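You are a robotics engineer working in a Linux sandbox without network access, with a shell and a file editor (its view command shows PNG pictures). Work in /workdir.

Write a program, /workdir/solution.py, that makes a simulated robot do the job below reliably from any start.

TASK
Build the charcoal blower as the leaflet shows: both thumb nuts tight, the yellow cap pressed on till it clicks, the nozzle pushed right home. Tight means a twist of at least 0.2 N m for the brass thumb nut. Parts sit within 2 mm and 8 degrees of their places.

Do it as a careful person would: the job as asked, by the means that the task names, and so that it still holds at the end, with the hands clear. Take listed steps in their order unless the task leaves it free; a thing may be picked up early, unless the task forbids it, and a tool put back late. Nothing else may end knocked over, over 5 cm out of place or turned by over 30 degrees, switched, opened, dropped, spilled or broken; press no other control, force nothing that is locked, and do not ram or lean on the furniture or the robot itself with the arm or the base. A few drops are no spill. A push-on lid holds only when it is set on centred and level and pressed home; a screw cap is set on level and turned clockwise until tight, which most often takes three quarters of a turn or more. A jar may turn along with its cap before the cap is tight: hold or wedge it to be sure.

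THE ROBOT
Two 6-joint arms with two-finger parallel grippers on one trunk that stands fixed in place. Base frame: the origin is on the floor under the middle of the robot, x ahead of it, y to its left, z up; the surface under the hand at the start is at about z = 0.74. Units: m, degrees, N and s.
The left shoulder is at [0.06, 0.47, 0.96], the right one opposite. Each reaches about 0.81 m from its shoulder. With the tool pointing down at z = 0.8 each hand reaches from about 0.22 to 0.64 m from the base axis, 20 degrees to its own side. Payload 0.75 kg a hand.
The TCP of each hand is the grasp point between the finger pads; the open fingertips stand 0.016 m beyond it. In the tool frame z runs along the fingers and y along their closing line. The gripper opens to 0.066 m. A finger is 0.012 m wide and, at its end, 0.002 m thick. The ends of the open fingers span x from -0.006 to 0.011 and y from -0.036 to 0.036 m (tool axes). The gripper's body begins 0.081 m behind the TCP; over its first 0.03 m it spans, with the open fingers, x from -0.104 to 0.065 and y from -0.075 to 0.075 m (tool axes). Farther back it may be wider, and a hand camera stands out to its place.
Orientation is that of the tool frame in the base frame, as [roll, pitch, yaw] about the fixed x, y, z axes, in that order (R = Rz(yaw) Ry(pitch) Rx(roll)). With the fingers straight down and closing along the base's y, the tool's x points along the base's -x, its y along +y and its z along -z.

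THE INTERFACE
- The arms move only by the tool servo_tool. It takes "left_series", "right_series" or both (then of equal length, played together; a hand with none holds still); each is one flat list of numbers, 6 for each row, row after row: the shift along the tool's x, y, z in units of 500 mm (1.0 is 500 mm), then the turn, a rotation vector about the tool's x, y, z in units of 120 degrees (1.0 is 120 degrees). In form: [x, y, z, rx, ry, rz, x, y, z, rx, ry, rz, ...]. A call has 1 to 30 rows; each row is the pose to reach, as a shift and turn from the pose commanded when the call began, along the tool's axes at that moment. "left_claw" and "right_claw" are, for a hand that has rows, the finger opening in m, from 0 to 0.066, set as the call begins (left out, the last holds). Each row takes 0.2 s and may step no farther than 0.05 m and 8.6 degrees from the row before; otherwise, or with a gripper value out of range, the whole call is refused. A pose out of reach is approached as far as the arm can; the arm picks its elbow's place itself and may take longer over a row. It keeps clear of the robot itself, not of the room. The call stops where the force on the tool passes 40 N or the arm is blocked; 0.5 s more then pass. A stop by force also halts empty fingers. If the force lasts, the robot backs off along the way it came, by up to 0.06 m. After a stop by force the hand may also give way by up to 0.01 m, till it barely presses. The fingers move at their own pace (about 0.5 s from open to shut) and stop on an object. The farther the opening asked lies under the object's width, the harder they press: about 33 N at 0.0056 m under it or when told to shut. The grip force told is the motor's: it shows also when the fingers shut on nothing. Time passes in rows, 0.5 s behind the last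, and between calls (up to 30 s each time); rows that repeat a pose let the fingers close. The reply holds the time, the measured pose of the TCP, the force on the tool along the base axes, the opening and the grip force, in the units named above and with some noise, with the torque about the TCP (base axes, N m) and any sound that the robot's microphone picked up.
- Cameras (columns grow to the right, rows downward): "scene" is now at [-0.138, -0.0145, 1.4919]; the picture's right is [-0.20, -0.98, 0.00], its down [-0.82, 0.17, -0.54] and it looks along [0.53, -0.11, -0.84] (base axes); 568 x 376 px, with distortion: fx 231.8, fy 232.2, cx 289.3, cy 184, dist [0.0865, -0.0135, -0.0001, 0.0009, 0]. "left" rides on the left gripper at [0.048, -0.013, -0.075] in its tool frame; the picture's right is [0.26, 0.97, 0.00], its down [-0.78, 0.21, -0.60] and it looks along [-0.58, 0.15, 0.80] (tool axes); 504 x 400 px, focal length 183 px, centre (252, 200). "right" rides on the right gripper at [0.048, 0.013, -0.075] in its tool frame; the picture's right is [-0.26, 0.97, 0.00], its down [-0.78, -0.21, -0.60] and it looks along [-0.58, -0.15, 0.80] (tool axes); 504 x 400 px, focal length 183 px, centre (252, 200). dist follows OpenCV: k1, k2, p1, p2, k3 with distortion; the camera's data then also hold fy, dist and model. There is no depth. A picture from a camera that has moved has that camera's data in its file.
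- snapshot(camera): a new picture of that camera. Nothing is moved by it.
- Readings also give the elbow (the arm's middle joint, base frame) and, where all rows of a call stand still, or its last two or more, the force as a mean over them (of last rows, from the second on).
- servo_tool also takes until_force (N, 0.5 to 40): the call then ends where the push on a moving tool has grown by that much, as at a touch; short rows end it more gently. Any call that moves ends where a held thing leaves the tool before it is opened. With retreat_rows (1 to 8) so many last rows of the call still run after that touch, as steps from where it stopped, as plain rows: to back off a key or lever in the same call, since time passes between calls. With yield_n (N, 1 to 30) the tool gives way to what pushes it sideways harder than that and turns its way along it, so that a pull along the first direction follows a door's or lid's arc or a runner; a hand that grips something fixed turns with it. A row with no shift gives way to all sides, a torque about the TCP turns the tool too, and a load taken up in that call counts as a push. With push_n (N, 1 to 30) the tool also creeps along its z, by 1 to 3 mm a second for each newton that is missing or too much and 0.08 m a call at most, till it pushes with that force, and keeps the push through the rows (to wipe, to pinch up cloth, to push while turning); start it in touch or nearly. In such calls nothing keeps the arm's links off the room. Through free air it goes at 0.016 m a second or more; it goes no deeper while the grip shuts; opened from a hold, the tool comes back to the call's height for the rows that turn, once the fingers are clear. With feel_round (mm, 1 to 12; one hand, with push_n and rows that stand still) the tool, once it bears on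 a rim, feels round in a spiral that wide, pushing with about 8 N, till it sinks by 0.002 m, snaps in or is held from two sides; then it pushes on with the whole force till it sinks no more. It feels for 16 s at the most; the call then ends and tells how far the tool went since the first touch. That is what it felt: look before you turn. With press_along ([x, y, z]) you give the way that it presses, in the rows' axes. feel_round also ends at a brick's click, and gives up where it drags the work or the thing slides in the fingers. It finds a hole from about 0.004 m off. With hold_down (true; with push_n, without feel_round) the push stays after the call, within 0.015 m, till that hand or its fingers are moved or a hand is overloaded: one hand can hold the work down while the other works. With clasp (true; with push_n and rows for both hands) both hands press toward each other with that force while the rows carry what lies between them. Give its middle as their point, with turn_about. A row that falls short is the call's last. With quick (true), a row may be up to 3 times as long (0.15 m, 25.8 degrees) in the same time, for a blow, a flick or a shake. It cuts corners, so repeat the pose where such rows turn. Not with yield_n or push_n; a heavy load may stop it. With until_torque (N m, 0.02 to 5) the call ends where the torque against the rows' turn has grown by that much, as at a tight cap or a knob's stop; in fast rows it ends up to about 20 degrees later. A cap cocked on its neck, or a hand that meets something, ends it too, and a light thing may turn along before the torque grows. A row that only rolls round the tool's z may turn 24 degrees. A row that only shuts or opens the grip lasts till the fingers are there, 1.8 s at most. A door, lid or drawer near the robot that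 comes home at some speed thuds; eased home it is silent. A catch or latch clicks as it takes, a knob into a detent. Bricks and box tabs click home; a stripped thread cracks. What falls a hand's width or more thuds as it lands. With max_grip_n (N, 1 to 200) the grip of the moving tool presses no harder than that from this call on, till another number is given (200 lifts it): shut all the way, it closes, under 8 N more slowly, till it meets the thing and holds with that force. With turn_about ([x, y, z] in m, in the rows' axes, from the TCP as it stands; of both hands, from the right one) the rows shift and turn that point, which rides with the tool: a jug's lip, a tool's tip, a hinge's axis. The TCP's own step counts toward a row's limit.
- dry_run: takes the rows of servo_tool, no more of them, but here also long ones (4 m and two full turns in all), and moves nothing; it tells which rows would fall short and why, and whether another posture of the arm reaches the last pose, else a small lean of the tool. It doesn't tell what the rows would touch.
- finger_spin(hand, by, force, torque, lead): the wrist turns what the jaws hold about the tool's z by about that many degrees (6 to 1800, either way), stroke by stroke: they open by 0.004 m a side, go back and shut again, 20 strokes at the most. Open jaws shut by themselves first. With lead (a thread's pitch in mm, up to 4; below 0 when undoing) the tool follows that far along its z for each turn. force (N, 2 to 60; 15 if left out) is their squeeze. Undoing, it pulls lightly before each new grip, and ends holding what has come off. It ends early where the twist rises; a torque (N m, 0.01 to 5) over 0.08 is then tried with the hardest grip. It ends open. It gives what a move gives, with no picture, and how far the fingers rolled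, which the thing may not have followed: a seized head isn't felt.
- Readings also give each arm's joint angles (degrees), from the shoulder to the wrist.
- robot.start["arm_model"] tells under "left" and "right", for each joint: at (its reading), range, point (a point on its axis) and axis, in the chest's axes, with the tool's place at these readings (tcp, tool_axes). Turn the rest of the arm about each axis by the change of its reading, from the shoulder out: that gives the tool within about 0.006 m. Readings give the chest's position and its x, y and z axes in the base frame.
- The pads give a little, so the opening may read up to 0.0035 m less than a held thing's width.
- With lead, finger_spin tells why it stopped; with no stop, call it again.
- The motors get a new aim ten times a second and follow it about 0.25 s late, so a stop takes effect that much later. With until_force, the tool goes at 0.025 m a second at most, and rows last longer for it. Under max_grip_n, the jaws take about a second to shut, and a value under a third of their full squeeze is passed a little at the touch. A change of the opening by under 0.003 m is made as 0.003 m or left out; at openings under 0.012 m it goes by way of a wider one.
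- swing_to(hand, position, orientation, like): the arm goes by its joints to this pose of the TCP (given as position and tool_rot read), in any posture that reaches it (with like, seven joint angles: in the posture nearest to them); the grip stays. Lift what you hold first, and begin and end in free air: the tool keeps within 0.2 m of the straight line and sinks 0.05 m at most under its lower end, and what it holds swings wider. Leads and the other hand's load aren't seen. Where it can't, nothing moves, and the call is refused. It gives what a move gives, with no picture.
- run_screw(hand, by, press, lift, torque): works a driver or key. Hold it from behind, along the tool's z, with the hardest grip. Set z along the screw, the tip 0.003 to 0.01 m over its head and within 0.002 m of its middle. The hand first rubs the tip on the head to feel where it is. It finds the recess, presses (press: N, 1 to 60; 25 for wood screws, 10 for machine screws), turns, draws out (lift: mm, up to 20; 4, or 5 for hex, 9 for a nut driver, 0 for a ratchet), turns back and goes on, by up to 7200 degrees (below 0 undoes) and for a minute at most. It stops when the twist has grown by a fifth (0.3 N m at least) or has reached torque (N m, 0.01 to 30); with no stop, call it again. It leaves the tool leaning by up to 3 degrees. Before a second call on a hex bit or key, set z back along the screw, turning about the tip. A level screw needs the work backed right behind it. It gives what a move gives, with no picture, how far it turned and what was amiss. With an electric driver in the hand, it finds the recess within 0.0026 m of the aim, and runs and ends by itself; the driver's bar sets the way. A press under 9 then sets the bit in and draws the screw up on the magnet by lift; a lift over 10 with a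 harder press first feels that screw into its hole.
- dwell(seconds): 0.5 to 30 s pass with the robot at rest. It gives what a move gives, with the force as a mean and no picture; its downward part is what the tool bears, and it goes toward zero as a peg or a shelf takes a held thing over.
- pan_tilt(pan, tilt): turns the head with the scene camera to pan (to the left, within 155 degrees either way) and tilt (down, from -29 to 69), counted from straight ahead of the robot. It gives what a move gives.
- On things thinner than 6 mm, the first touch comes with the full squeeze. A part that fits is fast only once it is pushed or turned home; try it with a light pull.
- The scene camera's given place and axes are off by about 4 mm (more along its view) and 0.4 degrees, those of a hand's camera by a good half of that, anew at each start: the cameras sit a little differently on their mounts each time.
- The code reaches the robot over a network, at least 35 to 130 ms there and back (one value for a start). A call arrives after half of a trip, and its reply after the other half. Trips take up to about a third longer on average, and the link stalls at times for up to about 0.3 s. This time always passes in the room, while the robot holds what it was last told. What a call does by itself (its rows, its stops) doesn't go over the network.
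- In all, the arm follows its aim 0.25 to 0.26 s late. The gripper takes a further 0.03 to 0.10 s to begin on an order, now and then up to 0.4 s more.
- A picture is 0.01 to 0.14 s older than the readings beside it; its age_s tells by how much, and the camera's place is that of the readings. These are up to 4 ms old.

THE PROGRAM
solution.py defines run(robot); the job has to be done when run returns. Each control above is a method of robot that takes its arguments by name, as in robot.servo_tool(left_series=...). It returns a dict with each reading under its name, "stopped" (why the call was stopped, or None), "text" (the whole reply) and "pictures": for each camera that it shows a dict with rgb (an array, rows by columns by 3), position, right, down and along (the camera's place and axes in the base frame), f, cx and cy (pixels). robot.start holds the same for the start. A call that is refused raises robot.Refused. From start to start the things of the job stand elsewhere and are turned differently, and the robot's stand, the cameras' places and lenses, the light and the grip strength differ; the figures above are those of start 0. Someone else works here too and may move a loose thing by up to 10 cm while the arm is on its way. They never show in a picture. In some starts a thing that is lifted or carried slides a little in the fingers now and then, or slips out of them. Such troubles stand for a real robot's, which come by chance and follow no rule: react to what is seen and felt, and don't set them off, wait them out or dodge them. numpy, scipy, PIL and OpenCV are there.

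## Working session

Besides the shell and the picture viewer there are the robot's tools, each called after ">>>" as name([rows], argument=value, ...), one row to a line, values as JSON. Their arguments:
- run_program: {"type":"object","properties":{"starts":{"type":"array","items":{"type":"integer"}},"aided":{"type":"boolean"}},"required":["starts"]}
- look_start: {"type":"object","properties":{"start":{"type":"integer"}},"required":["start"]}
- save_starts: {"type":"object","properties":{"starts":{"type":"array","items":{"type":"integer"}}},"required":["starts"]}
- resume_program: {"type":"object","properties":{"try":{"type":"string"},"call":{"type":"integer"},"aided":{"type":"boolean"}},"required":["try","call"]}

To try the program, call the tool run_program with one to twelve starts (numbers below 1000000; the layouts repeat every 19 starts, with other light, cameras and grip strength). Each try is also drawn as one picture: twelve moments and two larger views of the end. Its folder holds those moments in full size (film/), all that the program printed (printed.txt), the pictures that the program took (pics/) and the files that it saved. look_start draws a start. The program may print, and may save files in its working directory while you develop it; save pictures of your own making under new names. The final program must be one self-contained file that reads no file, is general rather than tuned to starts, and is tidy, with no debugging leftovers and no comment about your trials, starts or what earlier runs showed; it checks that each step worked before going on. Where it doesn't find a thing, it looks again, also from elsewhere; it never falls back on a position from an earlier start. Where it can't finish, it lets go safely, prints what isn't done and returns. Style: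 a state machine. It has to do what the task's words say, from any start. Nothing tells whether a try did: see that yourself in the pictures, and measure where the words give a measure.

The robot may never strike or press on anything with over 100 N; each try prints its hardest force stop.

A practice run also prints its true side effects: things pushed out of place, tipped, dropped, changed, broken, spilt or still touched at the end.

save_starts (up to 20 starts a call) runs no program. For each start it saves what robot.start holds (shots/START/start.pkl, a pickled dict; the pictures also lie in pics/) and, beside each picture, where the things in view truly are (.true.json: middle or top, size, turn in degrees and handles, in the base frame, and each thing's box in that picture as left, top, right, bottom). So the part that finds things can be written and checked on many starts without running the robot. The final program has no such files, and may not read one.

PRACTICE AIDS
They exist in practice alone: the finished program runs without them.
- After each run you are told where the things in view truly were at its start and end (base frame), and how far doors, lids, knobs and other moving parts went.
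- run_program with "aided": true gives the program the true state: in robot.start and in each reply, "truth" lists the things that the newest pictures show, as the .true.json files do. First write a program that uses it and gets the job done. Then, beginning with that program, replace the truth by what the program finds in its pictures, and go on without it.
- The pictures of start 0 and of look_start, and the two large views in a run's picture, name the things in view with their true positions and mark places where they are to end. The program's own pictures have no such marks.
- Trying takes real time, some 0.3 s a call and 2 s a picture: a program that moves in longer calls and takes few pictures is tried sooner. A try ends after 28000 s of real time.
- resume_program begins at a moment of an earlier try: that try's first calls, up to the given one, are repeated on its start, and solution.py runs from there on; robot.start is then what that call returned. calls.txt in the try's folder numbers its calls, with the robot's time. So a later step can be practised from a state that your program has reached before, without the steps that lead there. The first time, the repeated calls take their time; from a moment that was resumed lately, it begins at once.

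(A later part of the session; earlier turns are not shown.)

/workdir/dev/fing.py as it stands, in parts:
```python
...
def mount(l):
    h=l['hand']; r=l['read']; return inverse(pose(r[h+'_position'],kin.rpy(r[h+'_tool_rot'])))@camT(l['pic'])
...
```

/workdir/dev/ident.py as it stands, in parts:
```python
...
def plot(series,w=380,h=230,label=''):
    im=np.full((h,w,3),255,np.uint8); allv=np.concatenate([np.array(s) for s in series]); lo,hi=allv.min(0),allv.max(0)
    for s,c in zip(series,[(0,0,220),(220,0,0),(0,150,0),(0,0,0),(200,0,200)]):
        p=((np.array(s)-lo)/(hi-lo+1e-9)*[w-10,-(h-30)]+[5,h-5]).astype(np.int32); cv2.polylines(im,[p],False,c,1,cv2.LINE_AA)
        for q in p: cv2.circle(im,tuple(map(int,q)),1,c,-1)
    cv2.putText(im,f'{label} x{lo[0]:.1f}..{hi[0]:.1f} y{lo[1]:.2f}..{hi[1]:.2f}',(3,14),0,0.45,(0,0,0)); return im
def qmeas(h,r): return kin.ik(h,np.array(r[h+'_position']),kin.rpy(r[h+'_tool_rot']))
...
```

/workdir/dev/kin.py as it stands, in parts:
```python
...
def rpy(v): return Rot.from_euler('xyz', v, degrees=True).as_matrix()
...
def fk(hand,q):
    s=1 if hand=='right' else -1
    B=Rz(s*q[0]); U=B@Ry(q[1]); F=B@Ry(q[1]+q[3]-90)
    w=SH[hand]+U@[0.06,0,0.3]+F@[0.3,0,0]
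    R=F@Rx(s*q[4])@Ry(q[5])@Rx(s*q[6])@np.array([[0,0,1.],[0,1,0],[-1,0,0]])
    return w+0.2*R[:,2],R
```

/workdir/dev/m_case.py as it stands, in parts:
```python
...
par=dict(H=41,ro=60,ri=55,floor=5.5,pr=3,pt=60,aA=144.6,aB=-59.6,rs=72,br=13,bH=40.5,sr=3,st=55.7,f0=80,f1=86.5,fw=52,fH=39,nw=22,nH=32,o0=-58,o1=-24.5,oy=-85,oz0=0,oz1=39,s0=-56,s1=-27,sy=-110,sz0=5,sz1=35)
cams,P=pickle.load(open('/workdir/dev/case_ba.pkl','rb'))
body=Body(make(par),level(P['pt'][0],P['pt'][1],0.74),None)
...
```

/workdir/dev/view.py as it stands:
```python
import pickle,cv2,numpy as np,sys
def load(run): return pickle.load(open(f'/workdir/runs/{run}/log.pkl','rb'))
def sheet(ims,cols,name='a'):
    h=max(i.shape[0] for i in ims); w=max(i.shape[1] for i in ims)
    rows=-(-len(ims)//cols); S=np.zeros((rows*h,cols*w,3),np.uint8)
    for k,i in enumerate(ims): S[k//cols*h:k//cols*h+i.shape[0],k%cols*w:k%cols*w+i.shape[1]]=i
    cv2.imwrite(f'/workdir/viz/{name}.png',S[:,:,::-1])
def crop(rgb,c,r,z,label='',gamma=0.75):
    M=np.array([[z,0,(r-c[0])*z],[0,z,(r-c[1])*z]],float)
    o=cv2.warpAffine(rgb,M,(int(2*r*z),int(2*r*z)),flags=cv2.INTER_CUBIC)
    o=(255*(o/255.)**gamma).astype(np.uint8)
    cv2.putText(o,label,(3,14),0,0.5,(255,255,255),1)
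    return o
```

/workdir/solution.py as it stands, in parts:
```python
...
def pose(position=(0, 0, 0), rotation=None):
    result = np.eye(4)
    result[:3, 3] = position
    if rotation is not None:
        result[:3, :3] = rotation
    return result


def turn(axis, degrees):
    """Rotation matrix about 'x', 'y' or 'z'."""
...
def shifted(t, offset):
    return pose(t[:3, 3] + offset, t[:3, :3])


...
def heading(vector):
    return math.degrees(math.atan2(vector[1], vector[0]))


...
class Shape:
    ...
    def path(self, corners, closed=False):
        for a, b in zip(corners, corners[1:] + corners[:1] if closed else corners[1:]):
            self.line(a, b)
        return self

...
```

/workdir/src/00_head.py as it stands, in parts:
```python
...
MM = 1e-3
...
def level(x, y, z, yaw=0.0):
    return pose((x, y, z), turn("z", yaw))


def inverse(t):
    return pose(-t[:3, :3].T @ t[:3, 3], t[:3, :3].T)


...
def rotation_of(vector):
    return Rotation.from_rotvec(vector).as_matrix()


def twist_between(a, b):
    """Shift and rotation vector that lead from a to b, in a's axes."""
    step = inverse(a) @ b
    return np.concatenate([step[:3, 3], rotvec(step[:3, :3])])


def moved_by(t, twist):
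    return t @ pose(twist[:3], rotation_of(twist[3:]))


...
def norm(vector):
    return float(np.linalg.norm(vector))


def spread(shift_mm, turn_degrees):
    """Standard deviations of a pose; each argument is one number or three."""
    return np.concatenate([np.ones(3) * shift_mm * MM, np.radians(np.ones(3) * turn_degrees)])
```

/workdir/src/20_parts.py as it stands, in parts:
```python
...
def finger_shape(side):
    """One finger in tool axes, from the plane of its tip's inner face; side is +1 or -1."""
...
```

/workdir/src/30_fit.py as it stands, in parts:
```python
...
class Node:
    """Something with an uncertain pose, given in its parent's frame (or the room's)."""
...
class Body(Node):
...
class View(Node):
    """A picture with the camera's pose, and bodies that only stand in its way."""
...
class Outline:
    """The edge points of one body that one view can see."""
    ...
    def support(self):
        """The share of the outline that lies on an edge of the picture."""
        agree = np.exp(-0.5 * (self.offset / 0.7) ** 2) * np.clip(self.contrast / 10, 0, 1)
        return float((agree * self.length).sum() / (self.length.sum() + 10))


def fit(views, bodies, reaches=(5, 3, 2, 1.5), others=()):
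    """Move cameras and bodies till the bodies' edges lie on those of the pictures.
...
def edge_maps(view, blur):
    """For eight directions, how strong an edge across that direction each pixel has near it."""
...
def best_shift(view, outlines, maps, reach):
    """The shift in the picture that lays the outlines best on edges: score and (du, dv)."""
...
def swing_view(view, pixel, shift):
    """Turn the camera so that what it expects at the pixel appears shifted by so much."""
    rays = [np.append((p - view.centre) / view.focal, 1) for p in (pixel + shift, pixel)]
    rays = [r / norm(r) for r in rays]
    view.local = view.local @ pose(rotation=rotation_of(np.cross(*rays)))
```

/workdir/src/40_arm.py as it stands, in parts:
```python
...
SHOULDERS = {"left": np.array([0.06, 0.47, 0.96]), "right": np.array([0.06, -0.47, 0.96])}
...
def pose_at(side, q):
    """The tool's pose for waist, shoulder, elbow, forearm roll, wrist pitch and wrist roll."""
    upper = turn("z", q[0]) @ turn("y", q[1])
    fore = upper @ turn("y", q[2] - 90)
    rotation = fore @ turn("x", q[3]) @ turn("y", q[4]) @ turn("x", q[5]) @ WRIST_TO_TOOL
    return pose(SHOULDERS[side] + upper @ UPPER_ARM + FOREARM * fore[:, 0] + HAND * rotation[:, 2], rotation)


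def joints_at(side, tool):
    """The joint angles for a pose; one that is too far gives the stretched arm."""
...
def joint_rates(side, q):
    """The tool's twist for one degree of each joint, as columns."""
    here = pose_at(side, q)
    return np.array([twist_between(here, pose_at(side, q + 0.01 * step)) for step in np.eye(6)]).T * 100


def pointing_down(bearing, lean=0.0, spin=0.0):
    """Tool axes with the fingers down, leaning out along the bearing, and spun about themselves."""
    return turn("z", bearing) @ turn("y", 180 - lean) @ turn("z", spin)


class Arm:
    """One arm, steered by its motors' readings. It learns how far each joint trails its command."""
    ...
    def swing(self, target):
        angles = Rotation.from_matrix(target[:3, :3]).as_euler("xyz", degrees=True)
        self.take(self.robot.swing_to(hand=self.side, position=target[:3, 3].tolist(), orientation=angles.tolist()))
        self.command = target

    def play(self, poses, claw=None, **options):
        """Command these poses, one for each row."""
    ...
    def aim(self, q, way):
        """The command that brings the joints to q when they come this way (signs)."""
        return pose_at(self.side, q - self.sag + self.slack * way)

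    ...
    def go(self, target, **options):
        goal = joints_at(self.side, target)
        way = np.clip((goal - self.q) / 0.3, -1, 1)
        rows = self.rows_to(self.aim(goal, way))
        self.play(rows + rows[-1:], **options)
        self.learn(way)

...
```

```bash
cd /workdir; cut -c1-230 runs/011_start2/out.txt | sed -n '1,14p;23,27p'
```

```text
right [ 17.  15. 110.  -0.  40. -41.] [0.7 1.3 1.4] [9, 11, 11, 7, 11, 6] [0.2 0.6 0.8 0.4 1.  0.3] [0.1 0.4 0.4 0.1 0.2 0.2] [ 0.09  0.78  0.69  0.09 -0.27 -0.01] [0.31 0.57 0.36 0.03 0.07 0.18]
right [ 25.   4. 123.  -0.  23.  11.] [-1.2 -0.2 -0.2] [11, 5, 11, 6, 3, 6] [1.6 0.3 0.8 0.4 0.4 0.4] [0.5 0.3 0.3 0.3 0.3 0.2] [-0.02  0.7   0.74  0.05  0.04  0.06] [0.3  0.59 0.35 0.19 0.05 0.18]
right [ 42. -11. 132.   0.  44.  63.] [0.4 0.4 0.7] [5, 4, 5, 6, 5, 11] [0.1 0.3 0.2 0.4 0.4 0.6] [0.3 0.3 0.1 0.1 0.4 0.1] [-0.03  0.54  0.64  0.09  0.08 -0.16] [0.26 0.45 0.48 0.06 0.03 0.02]
right [ 44.  28.  87.   0.  65. -21.] [-0.3 -0.2  0.4] [9, 8, 3, 4, 1, 11] [0.4 0.3 0.3 0.3 0.3 0.2] [0.1 0.1 0.  0.  0.4 0.2] [-0.03  1.43  0.05 -0.    0.14 -0.03] [0.32 0.55 0.34 0.11 0.03 0.25]
right [53. 29. 69. -0. 82. -3.] [0.1 0.7 2.1] [11, 8, 3, 11, 11, 3] [0.4 0.1 0.2 0.4 0.4 0.2] [0.2 0.  0.2 0.1 0.2 0.2] [ 0.05  1.25  0.51 -0.06 -0.03  0.24] [0.29 0.68 0.28 0.05 0.04 0.26]
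right [ 53.  43.  41.   0.  97. -85.] [-0.9  1.8 -1.9] [11, 11, 11, 11, 10, 7] [2.5 2.1 2.1 1.8 0.2 0.4] [0.1 0.3 0.9 0.1 0.  0.1] [-0.01  1.83 -0.19 -0.01  0.37 -0.16] [0.32 0.68 0.09 0.1  0.14 0.28]
right [ 23.  49.  40.  -0. 111.  92.] [-0.7  1.6  0.6] [11, 11, 11, 11, 11, 11] [1.7 1.1 1.7 0.9 1.1 0.9] [0.3 0.4 0.1 0.3 0.3 0.2] [-0.03  1.63  0.11 -0.02  0.09 -0.12] [0.31 0.67 0.32 0.09 0.02 0.17]
right [ 51.  10. 107.   0.  63.  31.] [-0.5  1.3  3. ] [5] [0.4] [0.2] [-0.22  1.09  0.3  -0.02  0.3  -0.21] [0.34 0.62 0.28 0.08 0.02 0.2 ]
right [36. 33. 63.  0. 84. 70.] [-0.5 -1.1 -1.8] [11] [2.8] [0.1] [-0.12  1.46  0.4   0.03  0.03 -0.  ] [0.29 0.64 0.25 0.09 0.13 0.19]
right [22. 37. 69.  0. 73. 67.] [ 0.1 -0.5  0.8] [11] [1.8] [0.4] [-0.23  1.51  0.03 -0.03  0.17 -0.2 ] [0.26 0.75 0.21 0.11 0.05 0.21]
right [58. 30. 67. -0. 68. 83.] [ 0.1 -0.6 -1. ] [11] [0.5] [0.3] [-0.15  1.32  0.41  0.25  0.06 -0.36] [0.24 0.7  0.25 0.14 0.11 0.25]
right [45. 31. 91. -0. 28. 32.] [-0.4 -0.5  0.1] [1] [0.4] [0.2] [-0.07  1.32  0.34  0.01  0.08  0.11] [0.26 0.7  0.26 0.05 0.1  0.13]
right [19. 38. 66. -0. 76. 31.] [ 0.8 -1.4  1.7] [11] [1.5] [0.2] [-0.    1.6   0.16  0.01  0.37 -0.08] [0.25 0.75 0.7  0.04 0.13 0.14]
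right [13. 43. 60.  0. 77. -4.] [-1.5 -0.3  0. ] [8] [0.3] [0.2] [ 0.05  1.77 -0.07  0.02  0.23 -0.12] [0.29 0.85 0.52 0.02 0.06 0.15]
left [-28.  25.  77.  -0.  48.   0.] [-0.7  1.1 -3.5] [9, 5, 11, 11, 8, 11] [0.2 0.4 0.9 0.6 0.3 0.9] [0.2 0.5 0.1 0.2 0.1 0.3] [-0.12  1.1   0.7   0.08  0.35 -0.2 ] [0.33 0.79 0.31 0.02 0.08 0.23]
left [-51.   8. 118.  -0.  39. -81.] [-0.   1.2 -2.4] [2, 4, 6, 1, 11, 6] [0.2 0.3 0.3 0.4 0.5 0.2] [0.3 0.  0.2 0.2 0.2 0.1] [-0.02  0.91  0.35 -0.04  0.36 -0.  ] [0.32 0.55 0.36 0.1  0.12 0.04]
left [-25.  11. 116.  -0.  23.   6.] [-0.4  0.6  1.3] [11, 11, 11, 4, 8, 7] [0.9 0.6 0.6 0.4 0.4 0.3] [0.3 0.2 0.3 0.3 0.3 0.1] [ 0.02  0.83  0.6   0.09 -0.07 -0.2 ] [0.28 0.59 0.26 0.03 0.18 0.06]
left [-24. -10. 135.  -0.  40. -45.] [-0.  -1.6  0.8] [11, 7, 11, 11, 11, 6] [0.3 0.4 0.5 1.  0.8 0.3] [0.3 0.2 0.1 0.4 0.3 0.2] [-0.29  0.46  0.74  0.3   0.15 -0.59] [0.19 0.48 0.26 0.23 0.02 0.15]
left [-29.   6. 114.   0.  60. 104.] [-1.4 -1.4  1.6] [7, 11, 4, 5, 6, 8] [0.2 0.3 0.3 0.3 0.1 0.2] [0.2 0.1 0.1 0.1 0.4 0. ] [-0.39  0.9   0.27  0.33 -0.02 -0.47] [0.32 0.46 0.28 0.07 0.11 0.15]
```

```bash
cd /workdir && cat > /tmp/r.py <<'E'

import pickle
def run(robot):
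    A={h:Arm(robot,h) for h in('left','right')}
    home={h:pose(SHOULDERS[h]+(0.25,0,0.04),pointing_down(0)) for h in A}
    for h in A: A[h].swing(home[h])
    rng=np.random.default_rng(1); data=[]
    h='right'; a=A[h]; p=np.array([0.34,-0.01,0.85]); T=pose(p,pointing_down(heading(p-SHOULDERS[h])))
    for mode,rows in(('edge',1),('mid',1),('mid',3),('edge',3)):
        a.go(shifted(T,(0,0,0.03))); a.go(T)
        c=joints_at(h,a.command if mode=='edge' else a.aim(a.q,np.zeros(6))); d=np.zeros(6)
        for i in range(40):
            d[3:5]=np.clip(d[3:5]+rng.normal(0,0.2,2),-0.7,0.7)
            a.play([pose_at(h,c+d)]*rows); data.append((mode+str(rows),c+d,a.q,a.reading,a.reply['right_joint angles'],a.force))
    pickle.dump(data,open('log.pkl','wb'))
E
cat src/*.py /tmp/r.py > solution.py; cat > /tmp/a.py <<'E'
import sys,glob; sys.path.insert(0,'dev')
from ident import *
exec(open('src/40_arm.py').read())
D=load(sorted(glob.glob('runs/*'))[-1][5:]); ims=[]
for tag in dict.fromkeys(x[0] for x in D):
    d=[x for x in D if x[0]==tag]; c=np.array([x[1] for x in d]); J=np.array([x[4] for x in d])[:,[0,1,3,4,5,6]]; n=np.arange(len(d))
    ims+=[plot([np.c_[n,J[:,j]-J[0,j]] for j in(0,1,2)],label=tag)]+[plot([np.c_[n,J[:,j]-c[0,j]],np.c_[n,c[:,j]-c[0,j]]],label=f'q{j}') for j in(3,4)]
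    A=turn('z',c[0,0]); e=np.array([(x[3][:3,3]-pose_at('right',x[1])[:3,3])@A*1000 for x in d]); ims.append(plot([np.c_[n,e[:,k]-e[0,k]] for k in range(3)],label='err r,t,z')); print(tag,np.diff(e,axis=0).std(0).round(2))
sheet(ims,4)
E
```

```text
(no output)
```

>>> run_program(starts=[2])

```text
start 2: the program ran to its end; ended at 176 s after 170 calls; force stops 0; side effects: none; picture: runs/012_start2/film.png
truly, at the start (base frame, m): bronze bush middle [0.429, 0.118, 0.745], turned -61.0 degrees; fan wheel middle [0.552, 0.271, 0.761], turned 41.0 degrees; blower side plate middle [0.749, 0.294, 0.765], turned 143.0 degrees; cream double gear middle [0.446, -0.178, 0.75], turned -80.0 degrees; red crank gear middle [0.296, -0.154, 0.75], turned -137.0 degrees; blower crank middle [0.608, -0.243, 0.761], turned -27.0 degrees; blower nozzle middle [0.488, -0.37, 0.757], turned -64.0 degrees; brass thumb nut middle [0.378, 0.082, 0.747], turned 15.0 degrees; brass thumb nut middle [0.472, -0.089, 0.747], turned 19.0 degrees; yellow crank cap middle [0.472, -0.238, 0.747], turned 172.0 degrees; blue blower case middle [0.587, -0.045, 0.77], turned -90.0 degrees
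truly, at the end (base frame, m): bronze bush middle [0.429, 0.118, 0.745], turned -61.0 degrees; fan wheel middle [0.552, 0.271, 0.761], turned 41.0 degrees; blower side plate middle [0.749, 0.294, 0.765], turned 143.0 degrees; cream double gear middle [0.446, -0.178, 0.75], turned -80.0 degrees; red crank gear middle [0.296, -0.154, 0.75], turned -137.0 degrees; blower crank middle [0.608, -0.243, 0.761], turned -27.0 degrees; blower nozzle middle [0.488, -0.37, 0.757], turned -64.0 degrees; brass thumb nut middle [0.378, 0.082, 0.747], turned 15.0 degrees; brass thumb nut middle [0.472, -0.089, 0.747], turned 19.0 degrees; yellow crank cap middle [0.472, -0.238, 0.747], turned 172.0 degrees; blue blower case middle [0.587, -0.045, 0.77], turned -90.0 degrees; blue faucet lever middle [0.478, 0.502, 0.746], turned -140.0 degrees; blue gland nut middle [0.46, 0.59, 0.748], turned -90.0 degrees; brass spindle middle [0.57, 0.51, 0.766], turned -90.0 degrees; black seat ring middle [0.55, 0.58, 0.745], turned -90.0 degrees
```

```bash
cd /workdir && python3 /tmp/a.py
```

```text
edge1 [0.71 0.48 0.76]
mid1 [0.59 0.6  0.37]
mid3 [0.76 0.48 0.14]
edge3 [0.52 0.49 0.26]
```

View /workdir/viz/a.png

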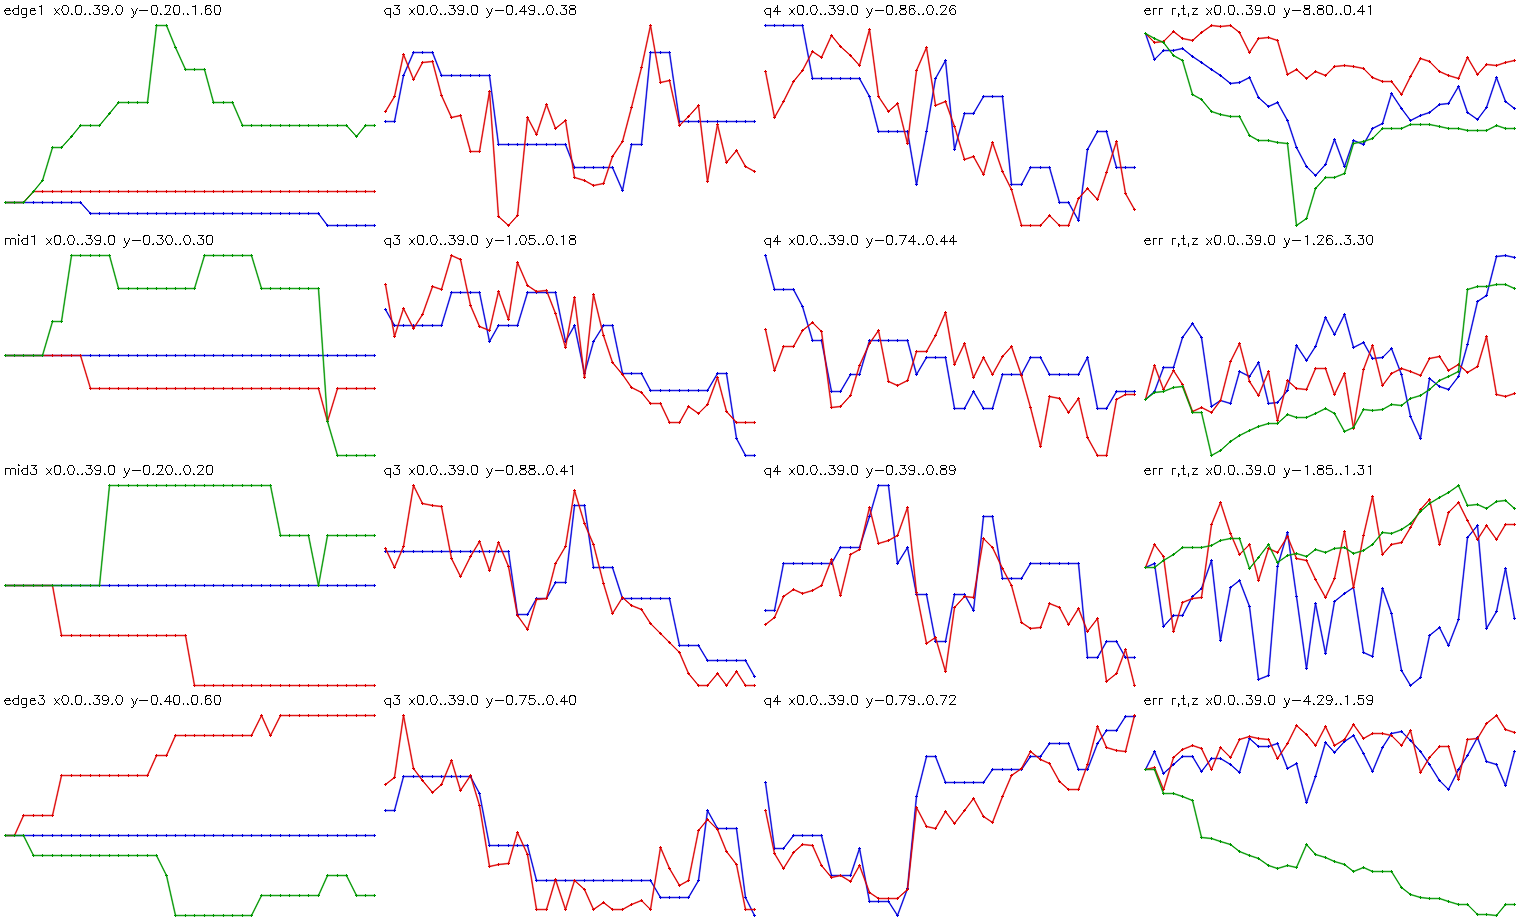

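```bash
cd /workdir && cat > /tmp/a.py <<'E'
import sys,glob; sys.path.insert(0,'dev')
from ident import *
exec(open('src/40_arm.py').read())
ims=[]
def rec(h,r,C):
    T=pose(r[h+'_position'],kin.rpy(r[h+'_tool_rot'])); q=joints_at(h,T); J=joint_rates(h,q)*180/np.pi
    w=np.r_[T[:3,:3].T@r[h+'_ft_force'],T[:3,:3].T@r[h+'_moment']]
    qq=np.array(r[h+'_joint angles'])[[0,1,3,4,5,6]]
    return joints_at(h,C)-qq,J.T@w,qq
D=load('008_start2'); d=[x for x in D if x['h']=='right' and x['k']==1]
R=[rec('right',x['read'],pose(*kin.fk('right',x['q']))) for x in d]; e,t,q=map(np.array,zip(*R))
ims+=[plot([np.c_[e[:,j],t[:,j]]],label=f'lead/tau {j}') for j in(0,1,2,4)]
n=np.arange(len(e)); 
for j in range(6): print(j,np.polyfit(e[:,j],t[:,j],1).round(3),np.corrcoef(e[:,j],t[:,j])[0,1].round(2))
ims+=[plot([np.c_[np.diff(q[:,j]),t[1:,j]]],label=f'move/tau {j}') for j in(0,1,2,4)]
d=load('010_start2'); R=[rec('right',x['read'],pose(x['p'],x['R'])) for x in d]; e,t,q=map(np.array,zip(*R)); n=np.arange(len(e))
ims+=[plot([np.c_[n,e[:,j]-e[0,j]],np.c_[n,t[:,j]/k]],label=f'010 {j}') for j,k in((0,-.75),(1,-4.6),(2,-4),(4,-.65))]
sheet(ims,4)
E
python3 /tmp/a.py
```

```text
0 [-0.206 -0.025] -0.2
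1 [-0.125  0.05 ] -0.1
2 [-0.67 -0.2 ] -0.19
3 [-0.19   0.002] -0.24
4 [-1.439 -0.495] -0.36
5 [-0.163  0.006] -0.85
```

View /workdir/viz/a.png

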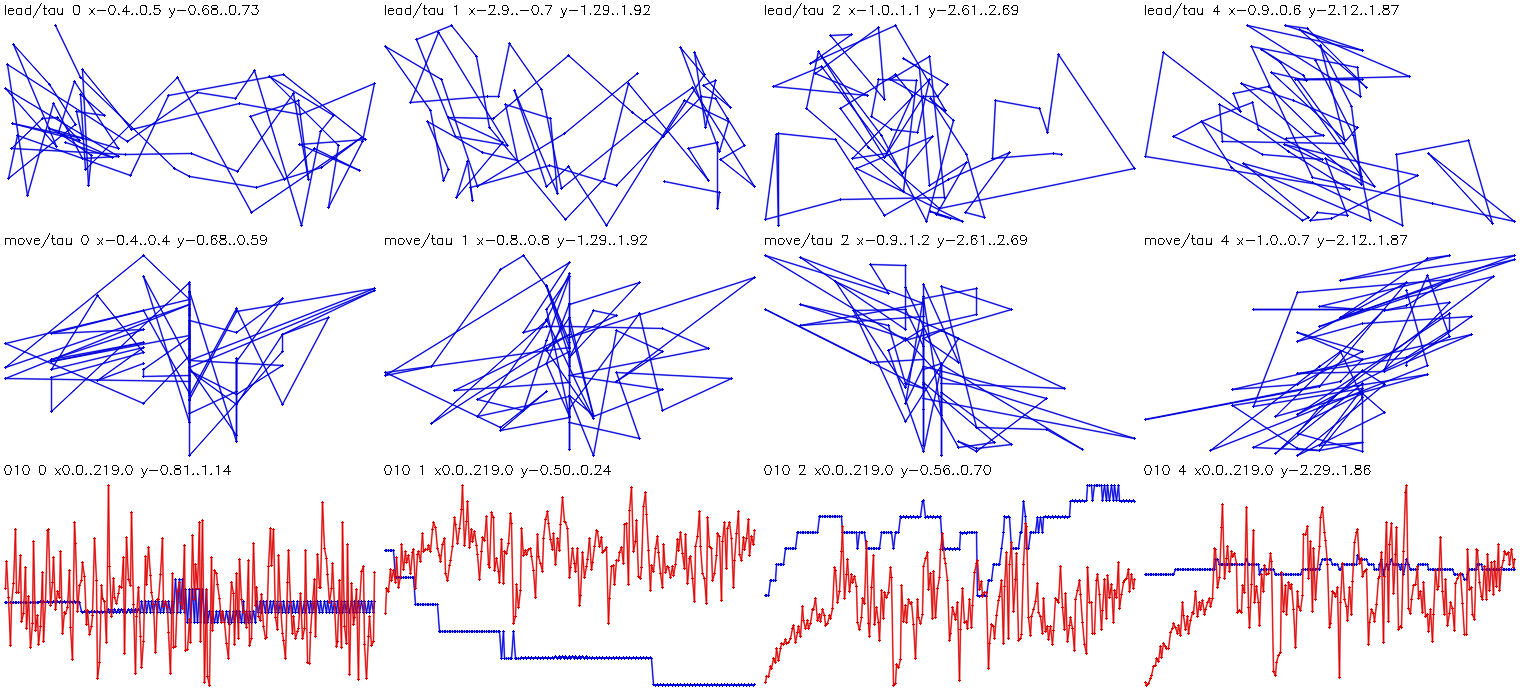

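```bash
cd /workdir
cat > dev/lib.py <<'E'
import sys,glob,pickle; sys.path.insert(0,'/workdir/dev')
from view import *
for f in sorted(glob.glob('/workdir/src/*.py')): exec(compile(open(f).read(),f,'exec'))
np.set_printoptions(linewidth=200,suppress=True)
TR={'blue blower case':('case',90,(6,-25)),'blower side plate':('plate',90,(-6,-7.5)),'fan wheel':('fan',0,(0,0)),'red crank gear':('red',0,(0,0)),'cream double gear':('cream',0,(0,0)),'blower crank':('crank',0,(24.5,0)),'blower nozzle':('nozzle',0,(44,0)),'brass thumb nut':('nut',0,(0,0)),'yellow crank cap':('cap',0,(0,0)),'bronze bush':('bush',0,(0,0))}
def things(t): return t['things'] if isinstance(t,dict) else t
def truepose(t):
    k,dy,off=TR[t['name']]; return k,level(t['centre'][0],t['centre'][1],t['foot_top_z'][0],t['yaw']+dy)@pose((-off[0]*MM,-off[1]*MM,0))
def camT(p):
    R=np.array([p['right'],p['down'],p['along']]).T; u,_,v=np.linalg.svd(R); return pose(p['position'],u@v)
def overlay(view,outs,c=None,r=None,z=3,label=''):
    px=np.vstack([o.pixels for o in outs]+[np.zeros((0,2))])
    if c is None: c=(px.min(0)+px.max(0))/2
    if r is None: r=(px.max(0)-px.min(0)).max()/2+8; z=z/r
    im=np.ascontiguousarray(crop(view.rgb,c,r,z,label))
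    for o in outs:
        for p,w,f in zip(o.pixels,o.contrast,o.offset):
            q=((p-c+r)*z*16).round().astype(int)
            cv2.circle(im,tuple(map(int,q)),12,(0,255,0) if w>6 and abs(f)<0.7 else (255,0,255),-1,cv2.LINE_AA,4)
    return im
def plot(series,w=380,h=230,label=''):
    im=np.full((h,w,3),255,np.uint8); allv=np.concatenate([np.array(s) for s in series]); lo,hi=allv.min(0),allv.max(0)
    for s,c in zip(series,[(0,0,220),(220,0,0),(0,150,0),(0,0,0),(200,0,200)]):
        p=((np.array(s)-lo)/(hi-lo+1e-9)*[w-10,-(h-30)]+[5,h-5]).astype(np.int32); cv2.polylines(im,[p],False,c,1,cv2.LINE_AA)
    cv2.putText(im,f'{label} x{lo[0]:.1f}..{hi[0]:.1f} y{lo[1]:.2f}..{hi[1]:.2f}',(3,14),0,0.45,(0,0,0)); return im
E
cat > dev/calib.py <<'E'
from lib import *
SH={k:globals()[k+'_shape']() for k,_,_ in TR.values()}; FS={s:finger_shape(s) for s in(1,-1)}
def design(h,q,M):
    J=joint_rates(h,q); R=M[:3,:3]; 
    return np.vstack([R.T@(J[:3]+np.cross(J[3:].T,M[:3,3]).T),R.T@J[3:]])
out={}
for run in sys.argv[1:]:
    L=load(run); seen={}
    for l in L:
        for t in things(l['truth']):
            if t['name'] in TR: seen[(t['name'],tuple(t['centre']))]=truepose(t)
    bodies=[Body(SH[k],T,None) for k,T in seen.values()]
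    for h in('right','left'):
        S=[l for l in L if l['hand']==h]; M0=inverse(S[0]['reading'])@camT(S[0]['pic']); mount=Node(M0,spread(2,0.2))
        fingers=[Body(FS[s],pose((0,s*0.033,0)),None) for s in(1,-1)]
        fit([View(l['pic'],np.eye(4),None,mount) for l in S[:4]],fingers,(10,6,4,3,2,1.5)); M=mount.local
        dq=np.zeros(6); res=[]
        for it in range(3):
            res=[]
            for l in S:
                T=pose_at(h,l['q']+dq); v=View(l['pic'],T@M,spread(8,3) if it==0 else spread(4,1.5)); v.screens=[Body(FS[s],pose((0,s*0.033,0)),None,Node(inverse(M),None,v),1.5*MM) for s in(1,-1)]
                os=[Outline(v,b,bodies) for b in bodies]
                if sum(len(o.pixels) for o in os)<150: continue
                sc,sh=best_shift(v,os,edge_maps(v,2.5),35 if it==0 else 10); swing_view(v,np.vstack([o.pixels for o in os]).mean(0),sh)
                O=fit([v],bodies,(10,7,5,3,2,1.5) if it==0 else (5,3,2,1.5)); w=[o.length.sum() for o in O.values()]; sup=np.average([o.support() for o in O.values()],weights=w)
                res.append((l['q'],v.local,v.error,sup,l['reading']))
            best=np.median([r[3] for r in res]); good=[r for r in res if r[3]>best-0.1*it]
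            A=np.vstack([design(h,r[0],M)/np.hypot(r[2],spread(1.5,0.3))[:,None] for r in good]); b=np.concatenate([twist_between(pose_at(h,r[0]+dq)@M,r[1])/np.hypot(r[2],spread(1.5,0.3)) for r in good])
            dq=dq+np.linalg.solve(A.T@A+np.eye(6)/9,A.T@b-dq/9)
        raw=np.array([twist_between(r[4],r[1]@inverse(M)) for r in good]); e=np.array([twist_between(pose_at(h,r[0]+dq),r[1]@inverse(M)) for r in good]); sc=np.repeat([1000,57.3],3)
        print(run,h,len(good),round(best,2),'mount',(twist_between(M0,M)*sc).round(1),'dq',dq.round(1),'raw',(np.sqrt((raw**2).mean(0))*sc).round(1),'res',(np.sqrt((e**2).mean(0))*sc).round(1))
        out[run,h]=(M,good,dq)
    pickle.dump(out,open(f'/workdir/dev/cal_{sys.argv[1]}.pkl','wb'))
E
cd dev; (python3 calib.py 011_start0 011_start2 & python3 calib.py 011_start6 011_start9; wait)
```

```text
011_start0 right 21 0.63 mount [ 0.2  0.4 -1.6  0.  -0.1 -0.1] dq [ 0.7 -1.3  1.7 -0.4 -3.   3.4] raw [4.5 5.  3.7 1.8 2.  2.6] res [2.1 2.4 1.2 0.4 0.3 0.2]
011_start0 left 22 0.78 mount [-0.4 -3.9 -0.1  0.  -0.1 -0.2] dq [-0.6  0.4 -0.4  1.7  0.2 -0.2] raw [1.5 1.2 1.  0.9 1.1 1.2] res [0.9 0.7 0.5 0.1 0.1 0.1]
011_start2 right 21 0.79 mount [-3.2  0.4  0.2  0.1  0.   0. ] dq [-0.6  1.6 -2.5 -0.1  3.6 -0.4] raw [4.4 4.1 3.3 2.1 1.9 0.2] res [1.8 2.7 1.5 0.3 0.2 0.1]
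011_start2 left 22 0.57 mount [ 2.2 -1.1 -2.4  0.1  0.1  0. ] dq [-1.2  0.   0.   2.8 -0.6 -2.7] raw [2.7 2.4 1.2 1.6 1.9 1. ] res [1.3 1.1 1.1 0.2 0.3 0.1]
011_start6 right 21 0.73 mount [-2.6 -3.3  3.9  0.2  0.9 -0.8] dq [ 2.   0.6 -1.7 -5.3  2.3  1.2] raw [2.3 4.9 4.2 3.3 3.  3.4] res [2.1 3.2 1.4 0.4 0.2 0.2]
011_start6 left 22 0.74 mount [ 2.9 -0.7  1.5 -0.1 -0.  -0. ] dq [-0.3 -1.1  1.9 -0.9 -3.5 -2.5] raw [5.  4.6 2.2 2.2 1.9 2.6] res [2.3 2.1 1.5 0.2 0.2 0.1]
011_start9 right 22 0.64 mount [ 1.7  1.4 -2.6 -0.1 -0.1 -0.3] dq [-1.8 -0.7  1.   4.7 -0.7 -4.1] raw [3.  3.6 2.4 2.7 2.7 1.6] res [1.  1.1 1.2 0.3 0.2 0.1]
011_start9 left 21 0.42 mount [ 1.2  1.9 -2.7 -0.1 -0.2 -0. ] dq [-0.5  0.3 -0.6  1.6  0.4  4.8] raw [2.8 3.4 2.  1.1 1.4 6. ] res [2.5 2.9 1.9 0.7 0.8 0.6]
```

```bash
cd /workdir/dev && cat > /tmp/a.py <<'E'
from lib import *
from scipy.optimize import least_squares
out={**pickle.load(open('cal_011_start0.pkl','rb')),**pickle.load(open('cal_011_start6.pkl','rb'))}
sc=np.repeat([1000,57.3],3)
def model(h,q,x,use):
    x=x*use; T=pose_at(h,q); r=norm(T[:2,3]-SHOULDERS[h][:2])
    qq=q+x[:6]+np.array([0,x[15]*(r-0.45)/0.1,0,0,0,0]); T=pose_at(h,qq)
    P=pose(SHOULDERS[h]); return P@pose(x[6:9]*MM,rotation_of(np.radians([x[9],x[10],0])))@inverse(P)@T@pose(x[11:14]*MM)
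for name,idx in(('joints',[]),('base',[6,7,8]),('tool',[11,12,13]),('base+tool',[6,7,8,11,12,13]),('all',range(16))):
    use=np.zeros(16); use[:6]=1; use[list(idx)]=1; print(name)
    for (run,h),(M,good,dq) in out.items():
        if name not in('all','base') and run[-1] in '69': continue
        f=lambda x:np.concatenate([twist_between(model(h,r[0],x,use)@M,r[1])/np.hypot(r[2],spread(0.7,0.15)) for r in good]+[x/6])
        x=least_squares(f,np.zeros(16),loss='soft_l1').x; e=np.array([twist_between(model(h,r[0],x,use),r[1]@inverse(M)) for r in good])
        print(run[-1],h[0],(np.median(np.abs(e),0)*1.48*sc).round(1),x[use>0].round(1))
E
PYTHONPATH=. python3 /tmp/a.py
```

```text
Traceback (most recent call last):
  File "/tmp/a.py", line 1, in <module>
    from lib import *
  File "/workdir/dev/lib.py", line 2, in <module>
    from view import *
  File "/workdir/dev/view.py", line 1, in <module>
    import pickle,cv2,numpy as np,sys
ModuleNotFoundError: No module named 'cv2'
```

```bash
cd /workdir/dev && cp /tmp/a.py tmp.py && python3 tmp.py
```

```text
joints
0 r [2.  3.4 1.  0.2 0.3 0.2] [ 0.7 -1.2  1.6 -0.4 -3.1  3.4]
0 l [1.3 0.7 0.5 0.1 0.1 0.1] [-0.6  0.4 -0.4  1.7  0.2 -0.2]
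2 r [1.8 3.4 1.7 0.2 0.3 0.1] [-0.6  1.6 -2.5 -0.1  3.6 -0.4]
2 l [0.8 1.2 0.9 0.2 0.2 0.1] [-1.2  0.   0.   2.8 -0.7 -2.7]
base
0 r [0.9 1.  1.3 0.3 0.2 0.1] [ 0.2 -0.6  0.2 -0.3 -2.4  2.9 -6.7  0.9 -1.3]
0 l [0.7 0.5 0.5 0.1 0.1 0.1] [-0.6  0.1  0.1  1.7 -0.1 -0.2  1.5 -1.2  0.7]
2 r [0.7 0.8 0.5 0.2 0.2 0.1] [ 0.   0.4 -0.5 -0.2  2.9  0.2  8.8  0.1 -0.9]
2 l [0.8 0.7 0.8 0.3 0.1 0.1] [-0.8  0.1  0.5  2.8 -1.3 -2.3 -1.8 -3.4  3.2]
6 r [1.7 3.1 0.8 0.4 0.2 0.1] [ 1.4 -0.2  0.4 -5.3  1.   0.7  0.8  7.4  4.5]
6 l [1.2 0.6 0.9 0.1 0.2 0.1] [ 0.1  0.   0.1 -0.9 -2.9 -2.1 -8.1  0.9 -0.1]
9 r [0.7 1.1 0.9 0.2 0.2 0.1] [-1.5 -0.3  0.4  4.6 -0.5 -3.8  0.  -3.4  0.4]
9 l [1.5 2.4 1.8 0.9 0.8 0.6] [-0.6  0.3 -0.4  1.7  0.2  4.7  0.7 -0.1  0.3]
tool
0 r [2.2 3.1 1.  0.2 0.3 0.2] [ 0.7 -1.3  1.6 -0.4 -3.   3.4  0.   0.3  0.5]
0 l [0.4 0.4 0.5 0.1 0.1 0. ] [-0.6  0.4 -0.3  1.7  0.1 -0.1 -0.9 -0.2 -0.4]
2 r [1.6 3.5 1.7 0.2 0.3 0.1] [-0.5  1.2 -2.1 -0.1  3.6 -0.3 -2.1  0.3  1.9]
2 l [1.2 0.6 0.9 0.2 0.2 0.1] [-1.2  0.1  0.2  2.8 -0.9 -2.7 -0.6 -0.6 -1.4]
base+tool
0 r [0.8 0.9 1.2 0.3 0.2 0.1] [ 0.2 -0.6  0.3 -0.3 -2.4  2.9 -6.9  0.7 -1.  -0.4  0.1  0.3]
0 l [0.4 0.5 0.4 0.1 0.1 0. ] [-0.6  0.1 -0.   1.7  0.1 -0.2  1.2 -0.6 -0.1 -0.7 -0.2 -0.2]
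2 r [0.8 0.5 0.7 0.2 0.2 0.1] [-0.   0.2 -0.2 -0.2  2.7  0.2  8.3  0.4  0.6 -1.3  0.   1.2]
2 l [0.6 0.6 0.8 0.3 0.1 0.1] [-0.8  0.1  0.4  2.8 -1.2 -2.3 -2.1 -3.2  2.7 -0.6  0.2 -0.1]
all
0 r [0.6 0.6 0.8 0.2 0.2 0.2] [ 0.2 -0.9  0.3 -0.8 -2.5  3.  -7.4  1.4 -0.3  0.1  0.5 -0.4  0.1  0.5  0.   0. ]
0 l [0.4 0.5 0.4 0.1 0.1 0.1] [-0.6  0.3 -0.   1.6  0.  -0.2  1.2 -0.5  0.1 -0.  -0.1 -0.7 -0.2 -0.2 -0.  -0. ]
2 r [0.8 0.6 0.6 0.2 0.2 0.1] [-0.   0.6 -0.3 -0.4  2.7  0.2  8.   0.8  0.7  0.4 -0.1 -1.2 -0.   1.2  0.  -0. ]
2 l [0.4 0.7 0.7 0.2 0.1 0.1] [-0.8  0.   0.5  2.7 -1.2 -2.3 -1.9 -3.1  2.7  0.1 -0.  -0.6  0.1 -0.2  0.  -0. ]
6 r [0.6 0.8 0.5 0.2 0.1 0.1] [ 1.4 -0.4  0.  -4.9  1.2  0.5  3.6  5.5 -1.3 -0.5  0.1  1.4  3.5 -5.1 -0.   0. ]
6 l [0.5 0.4 0.7 0.1 0.2 0.1] [ 0.1 -0.1 -0.  -0.9 -2.7 -2.1 -8.6  1.8 -0.4  0.   0.  -1.5  0.   0.8  0.   0. ]
9 r [0.8 1.3 1.  0.2 0.2 0.1] [-1.5 -0.3  0.5  4.6 -0.6 -3.8 -0.3 -3.3  1.1  0.1  0.1 -0.3 -0.1  0.   0.  -0. ]
9 l [2.4 2.3 2.2 0.8 0.8 0.7] [-0.7  1.  -0.5  2.   0.3  4.5  0.1  1.1 -0.9 -0.6 -0.3 -1.3 -1.2 -1.6  0.  -0. ]
```

```bash
cd /workdir
cat > src/25_belief.py <<'E'

# ---------------------------------------------------------------- what is known of where things are

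def carry_twist(t):
    """Matrix that expresses a twist of the frame t as one of the frame that t is given in."""
    rotation, result = t[:3, :3], np.zeros((6, 6))
    result[:3, :3] = result[3:, 3:] = rotation
    result[:3, 3:] = np.cross(t[:3, 3], rotation.T).T
    return result


class Node:
    """Something with an uncertain pose, given in its parent's frame (or the room's)."""

    def __init__(self, local=np.eye(4), parent=None):
        self.local, self.parent = local, parent

    @property
    def world(self):
        return self.local if self.parent is None else self.parent.world @ self.local

    def chain(self):
        return [self] + (self.parent.chain() if self.parent else [])

    def rates(self):
        return np.eye(6)

    def nudge(self, step):
        self.local = moved_by(self.local, step)


class Belief:
    """A Kalman filter over the poses of all nodes."""

    def __init__(self):
        self.slots = {}
        self.cov = np.zeros((0, 0))

    def reset(self, node, sigma):
        """Forget how well the node's pose is known, and start again from these deviations."""
        if node not in self.slots:
            self.slots[node] = slice(len(self.cov), len(self.cov) + len(sigma))
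            self.cov = np.pad(self.cov, (0, len(sigma)))
        self.loosen(node, sigma, keep=0.0)
        return node

    def loosen(self, node, sigma, keep=1.0):
        slot = self.slots[node]
        self.cov[slot] *= keep
        self.cov[:, slot] *= keep
        self.cov[slot, slot] += np.diag(sigma ** 2)

    def rates(self, node, base):
        """How the node's pose in the frame of base (or the room) twists with the state."""
        rows, into = np.zeros((6, len(self.cov))), inverse(node.world)
        for sign, links in ((1, node.chain()), (-1, base.chain() if base else [])):
            for link in links:
                if link in self.slots:
                    rows[:, self.slots[link]] += sign * carry_twist(into @ link.world) @ link.rates()
        return rows

    def doubt(self, node, base):
        rows = self.rates(node, base)
        return rows @ self.cov @ rows.T

    def attach(self, node, parent):
        """Let the node move with another parent from now on."""
        change = np.eye(len(self.cov))
        change[self.slots[node]] = self.rates(node, parent)
        self.cov = change @ self.cov @ change.T
        node.local = node.world if parent is None else inverse(parent.world) @ node.world
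        node.parent = parent

    def update(self, node, base, step, before, after):
        """Take in a fit that twisted the node's pose by step and shrank its covariance."""
        gain = self.cov @ self.rates(node, base).T @ np.linalg.inv(before)
        self.cov = self.cov - gain @ (before - after) @ gain.T
        self.cov = (self.cov + self.cov.T) / 2
        for link, slot in self.slots.items():
            link.nudge(gain[slot] @ step)
E
cat > dev/colours.py <<'E'
from lib import *
SH={k:globals()[k+'_shape']() for k,_,_ in TR.values()}
out={**pickle.load(open('cal_011_start0.pkl','rb')),**pickle.load(open('cal_011_start6.pkl','rb'))}
ims=[]
for (run,h),(M,good,dq) in out.items():
    L=[l for l in load(run) if l['hand']==h]; l=max(L,key=lambda l:l['reading'][2,3]-abs(l['reading'][0,3]-0.42)-abs(l['reading'][1,3])*0.3)
    rgb=l['pic']['rgb']; f=np.log(cv2.GaussianBlur(rgb.astype(np.float32),(0,0),0.8)+6); w=np.median(f[20:140].reshape(-1,3),0); d=f-w
    c=np.dstack([128+350*(d[...,0]-d[...,1]),128+120*d[...,1],128+200*(d[...,2]-d[...,1])]).clip(0,255).astype(np.uint8)
    ims+=[rgb[:260],c[:260]]
sheet(ims[:12],4)
E
cd dev && python3 colours.py
```

```text
(no output)
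```

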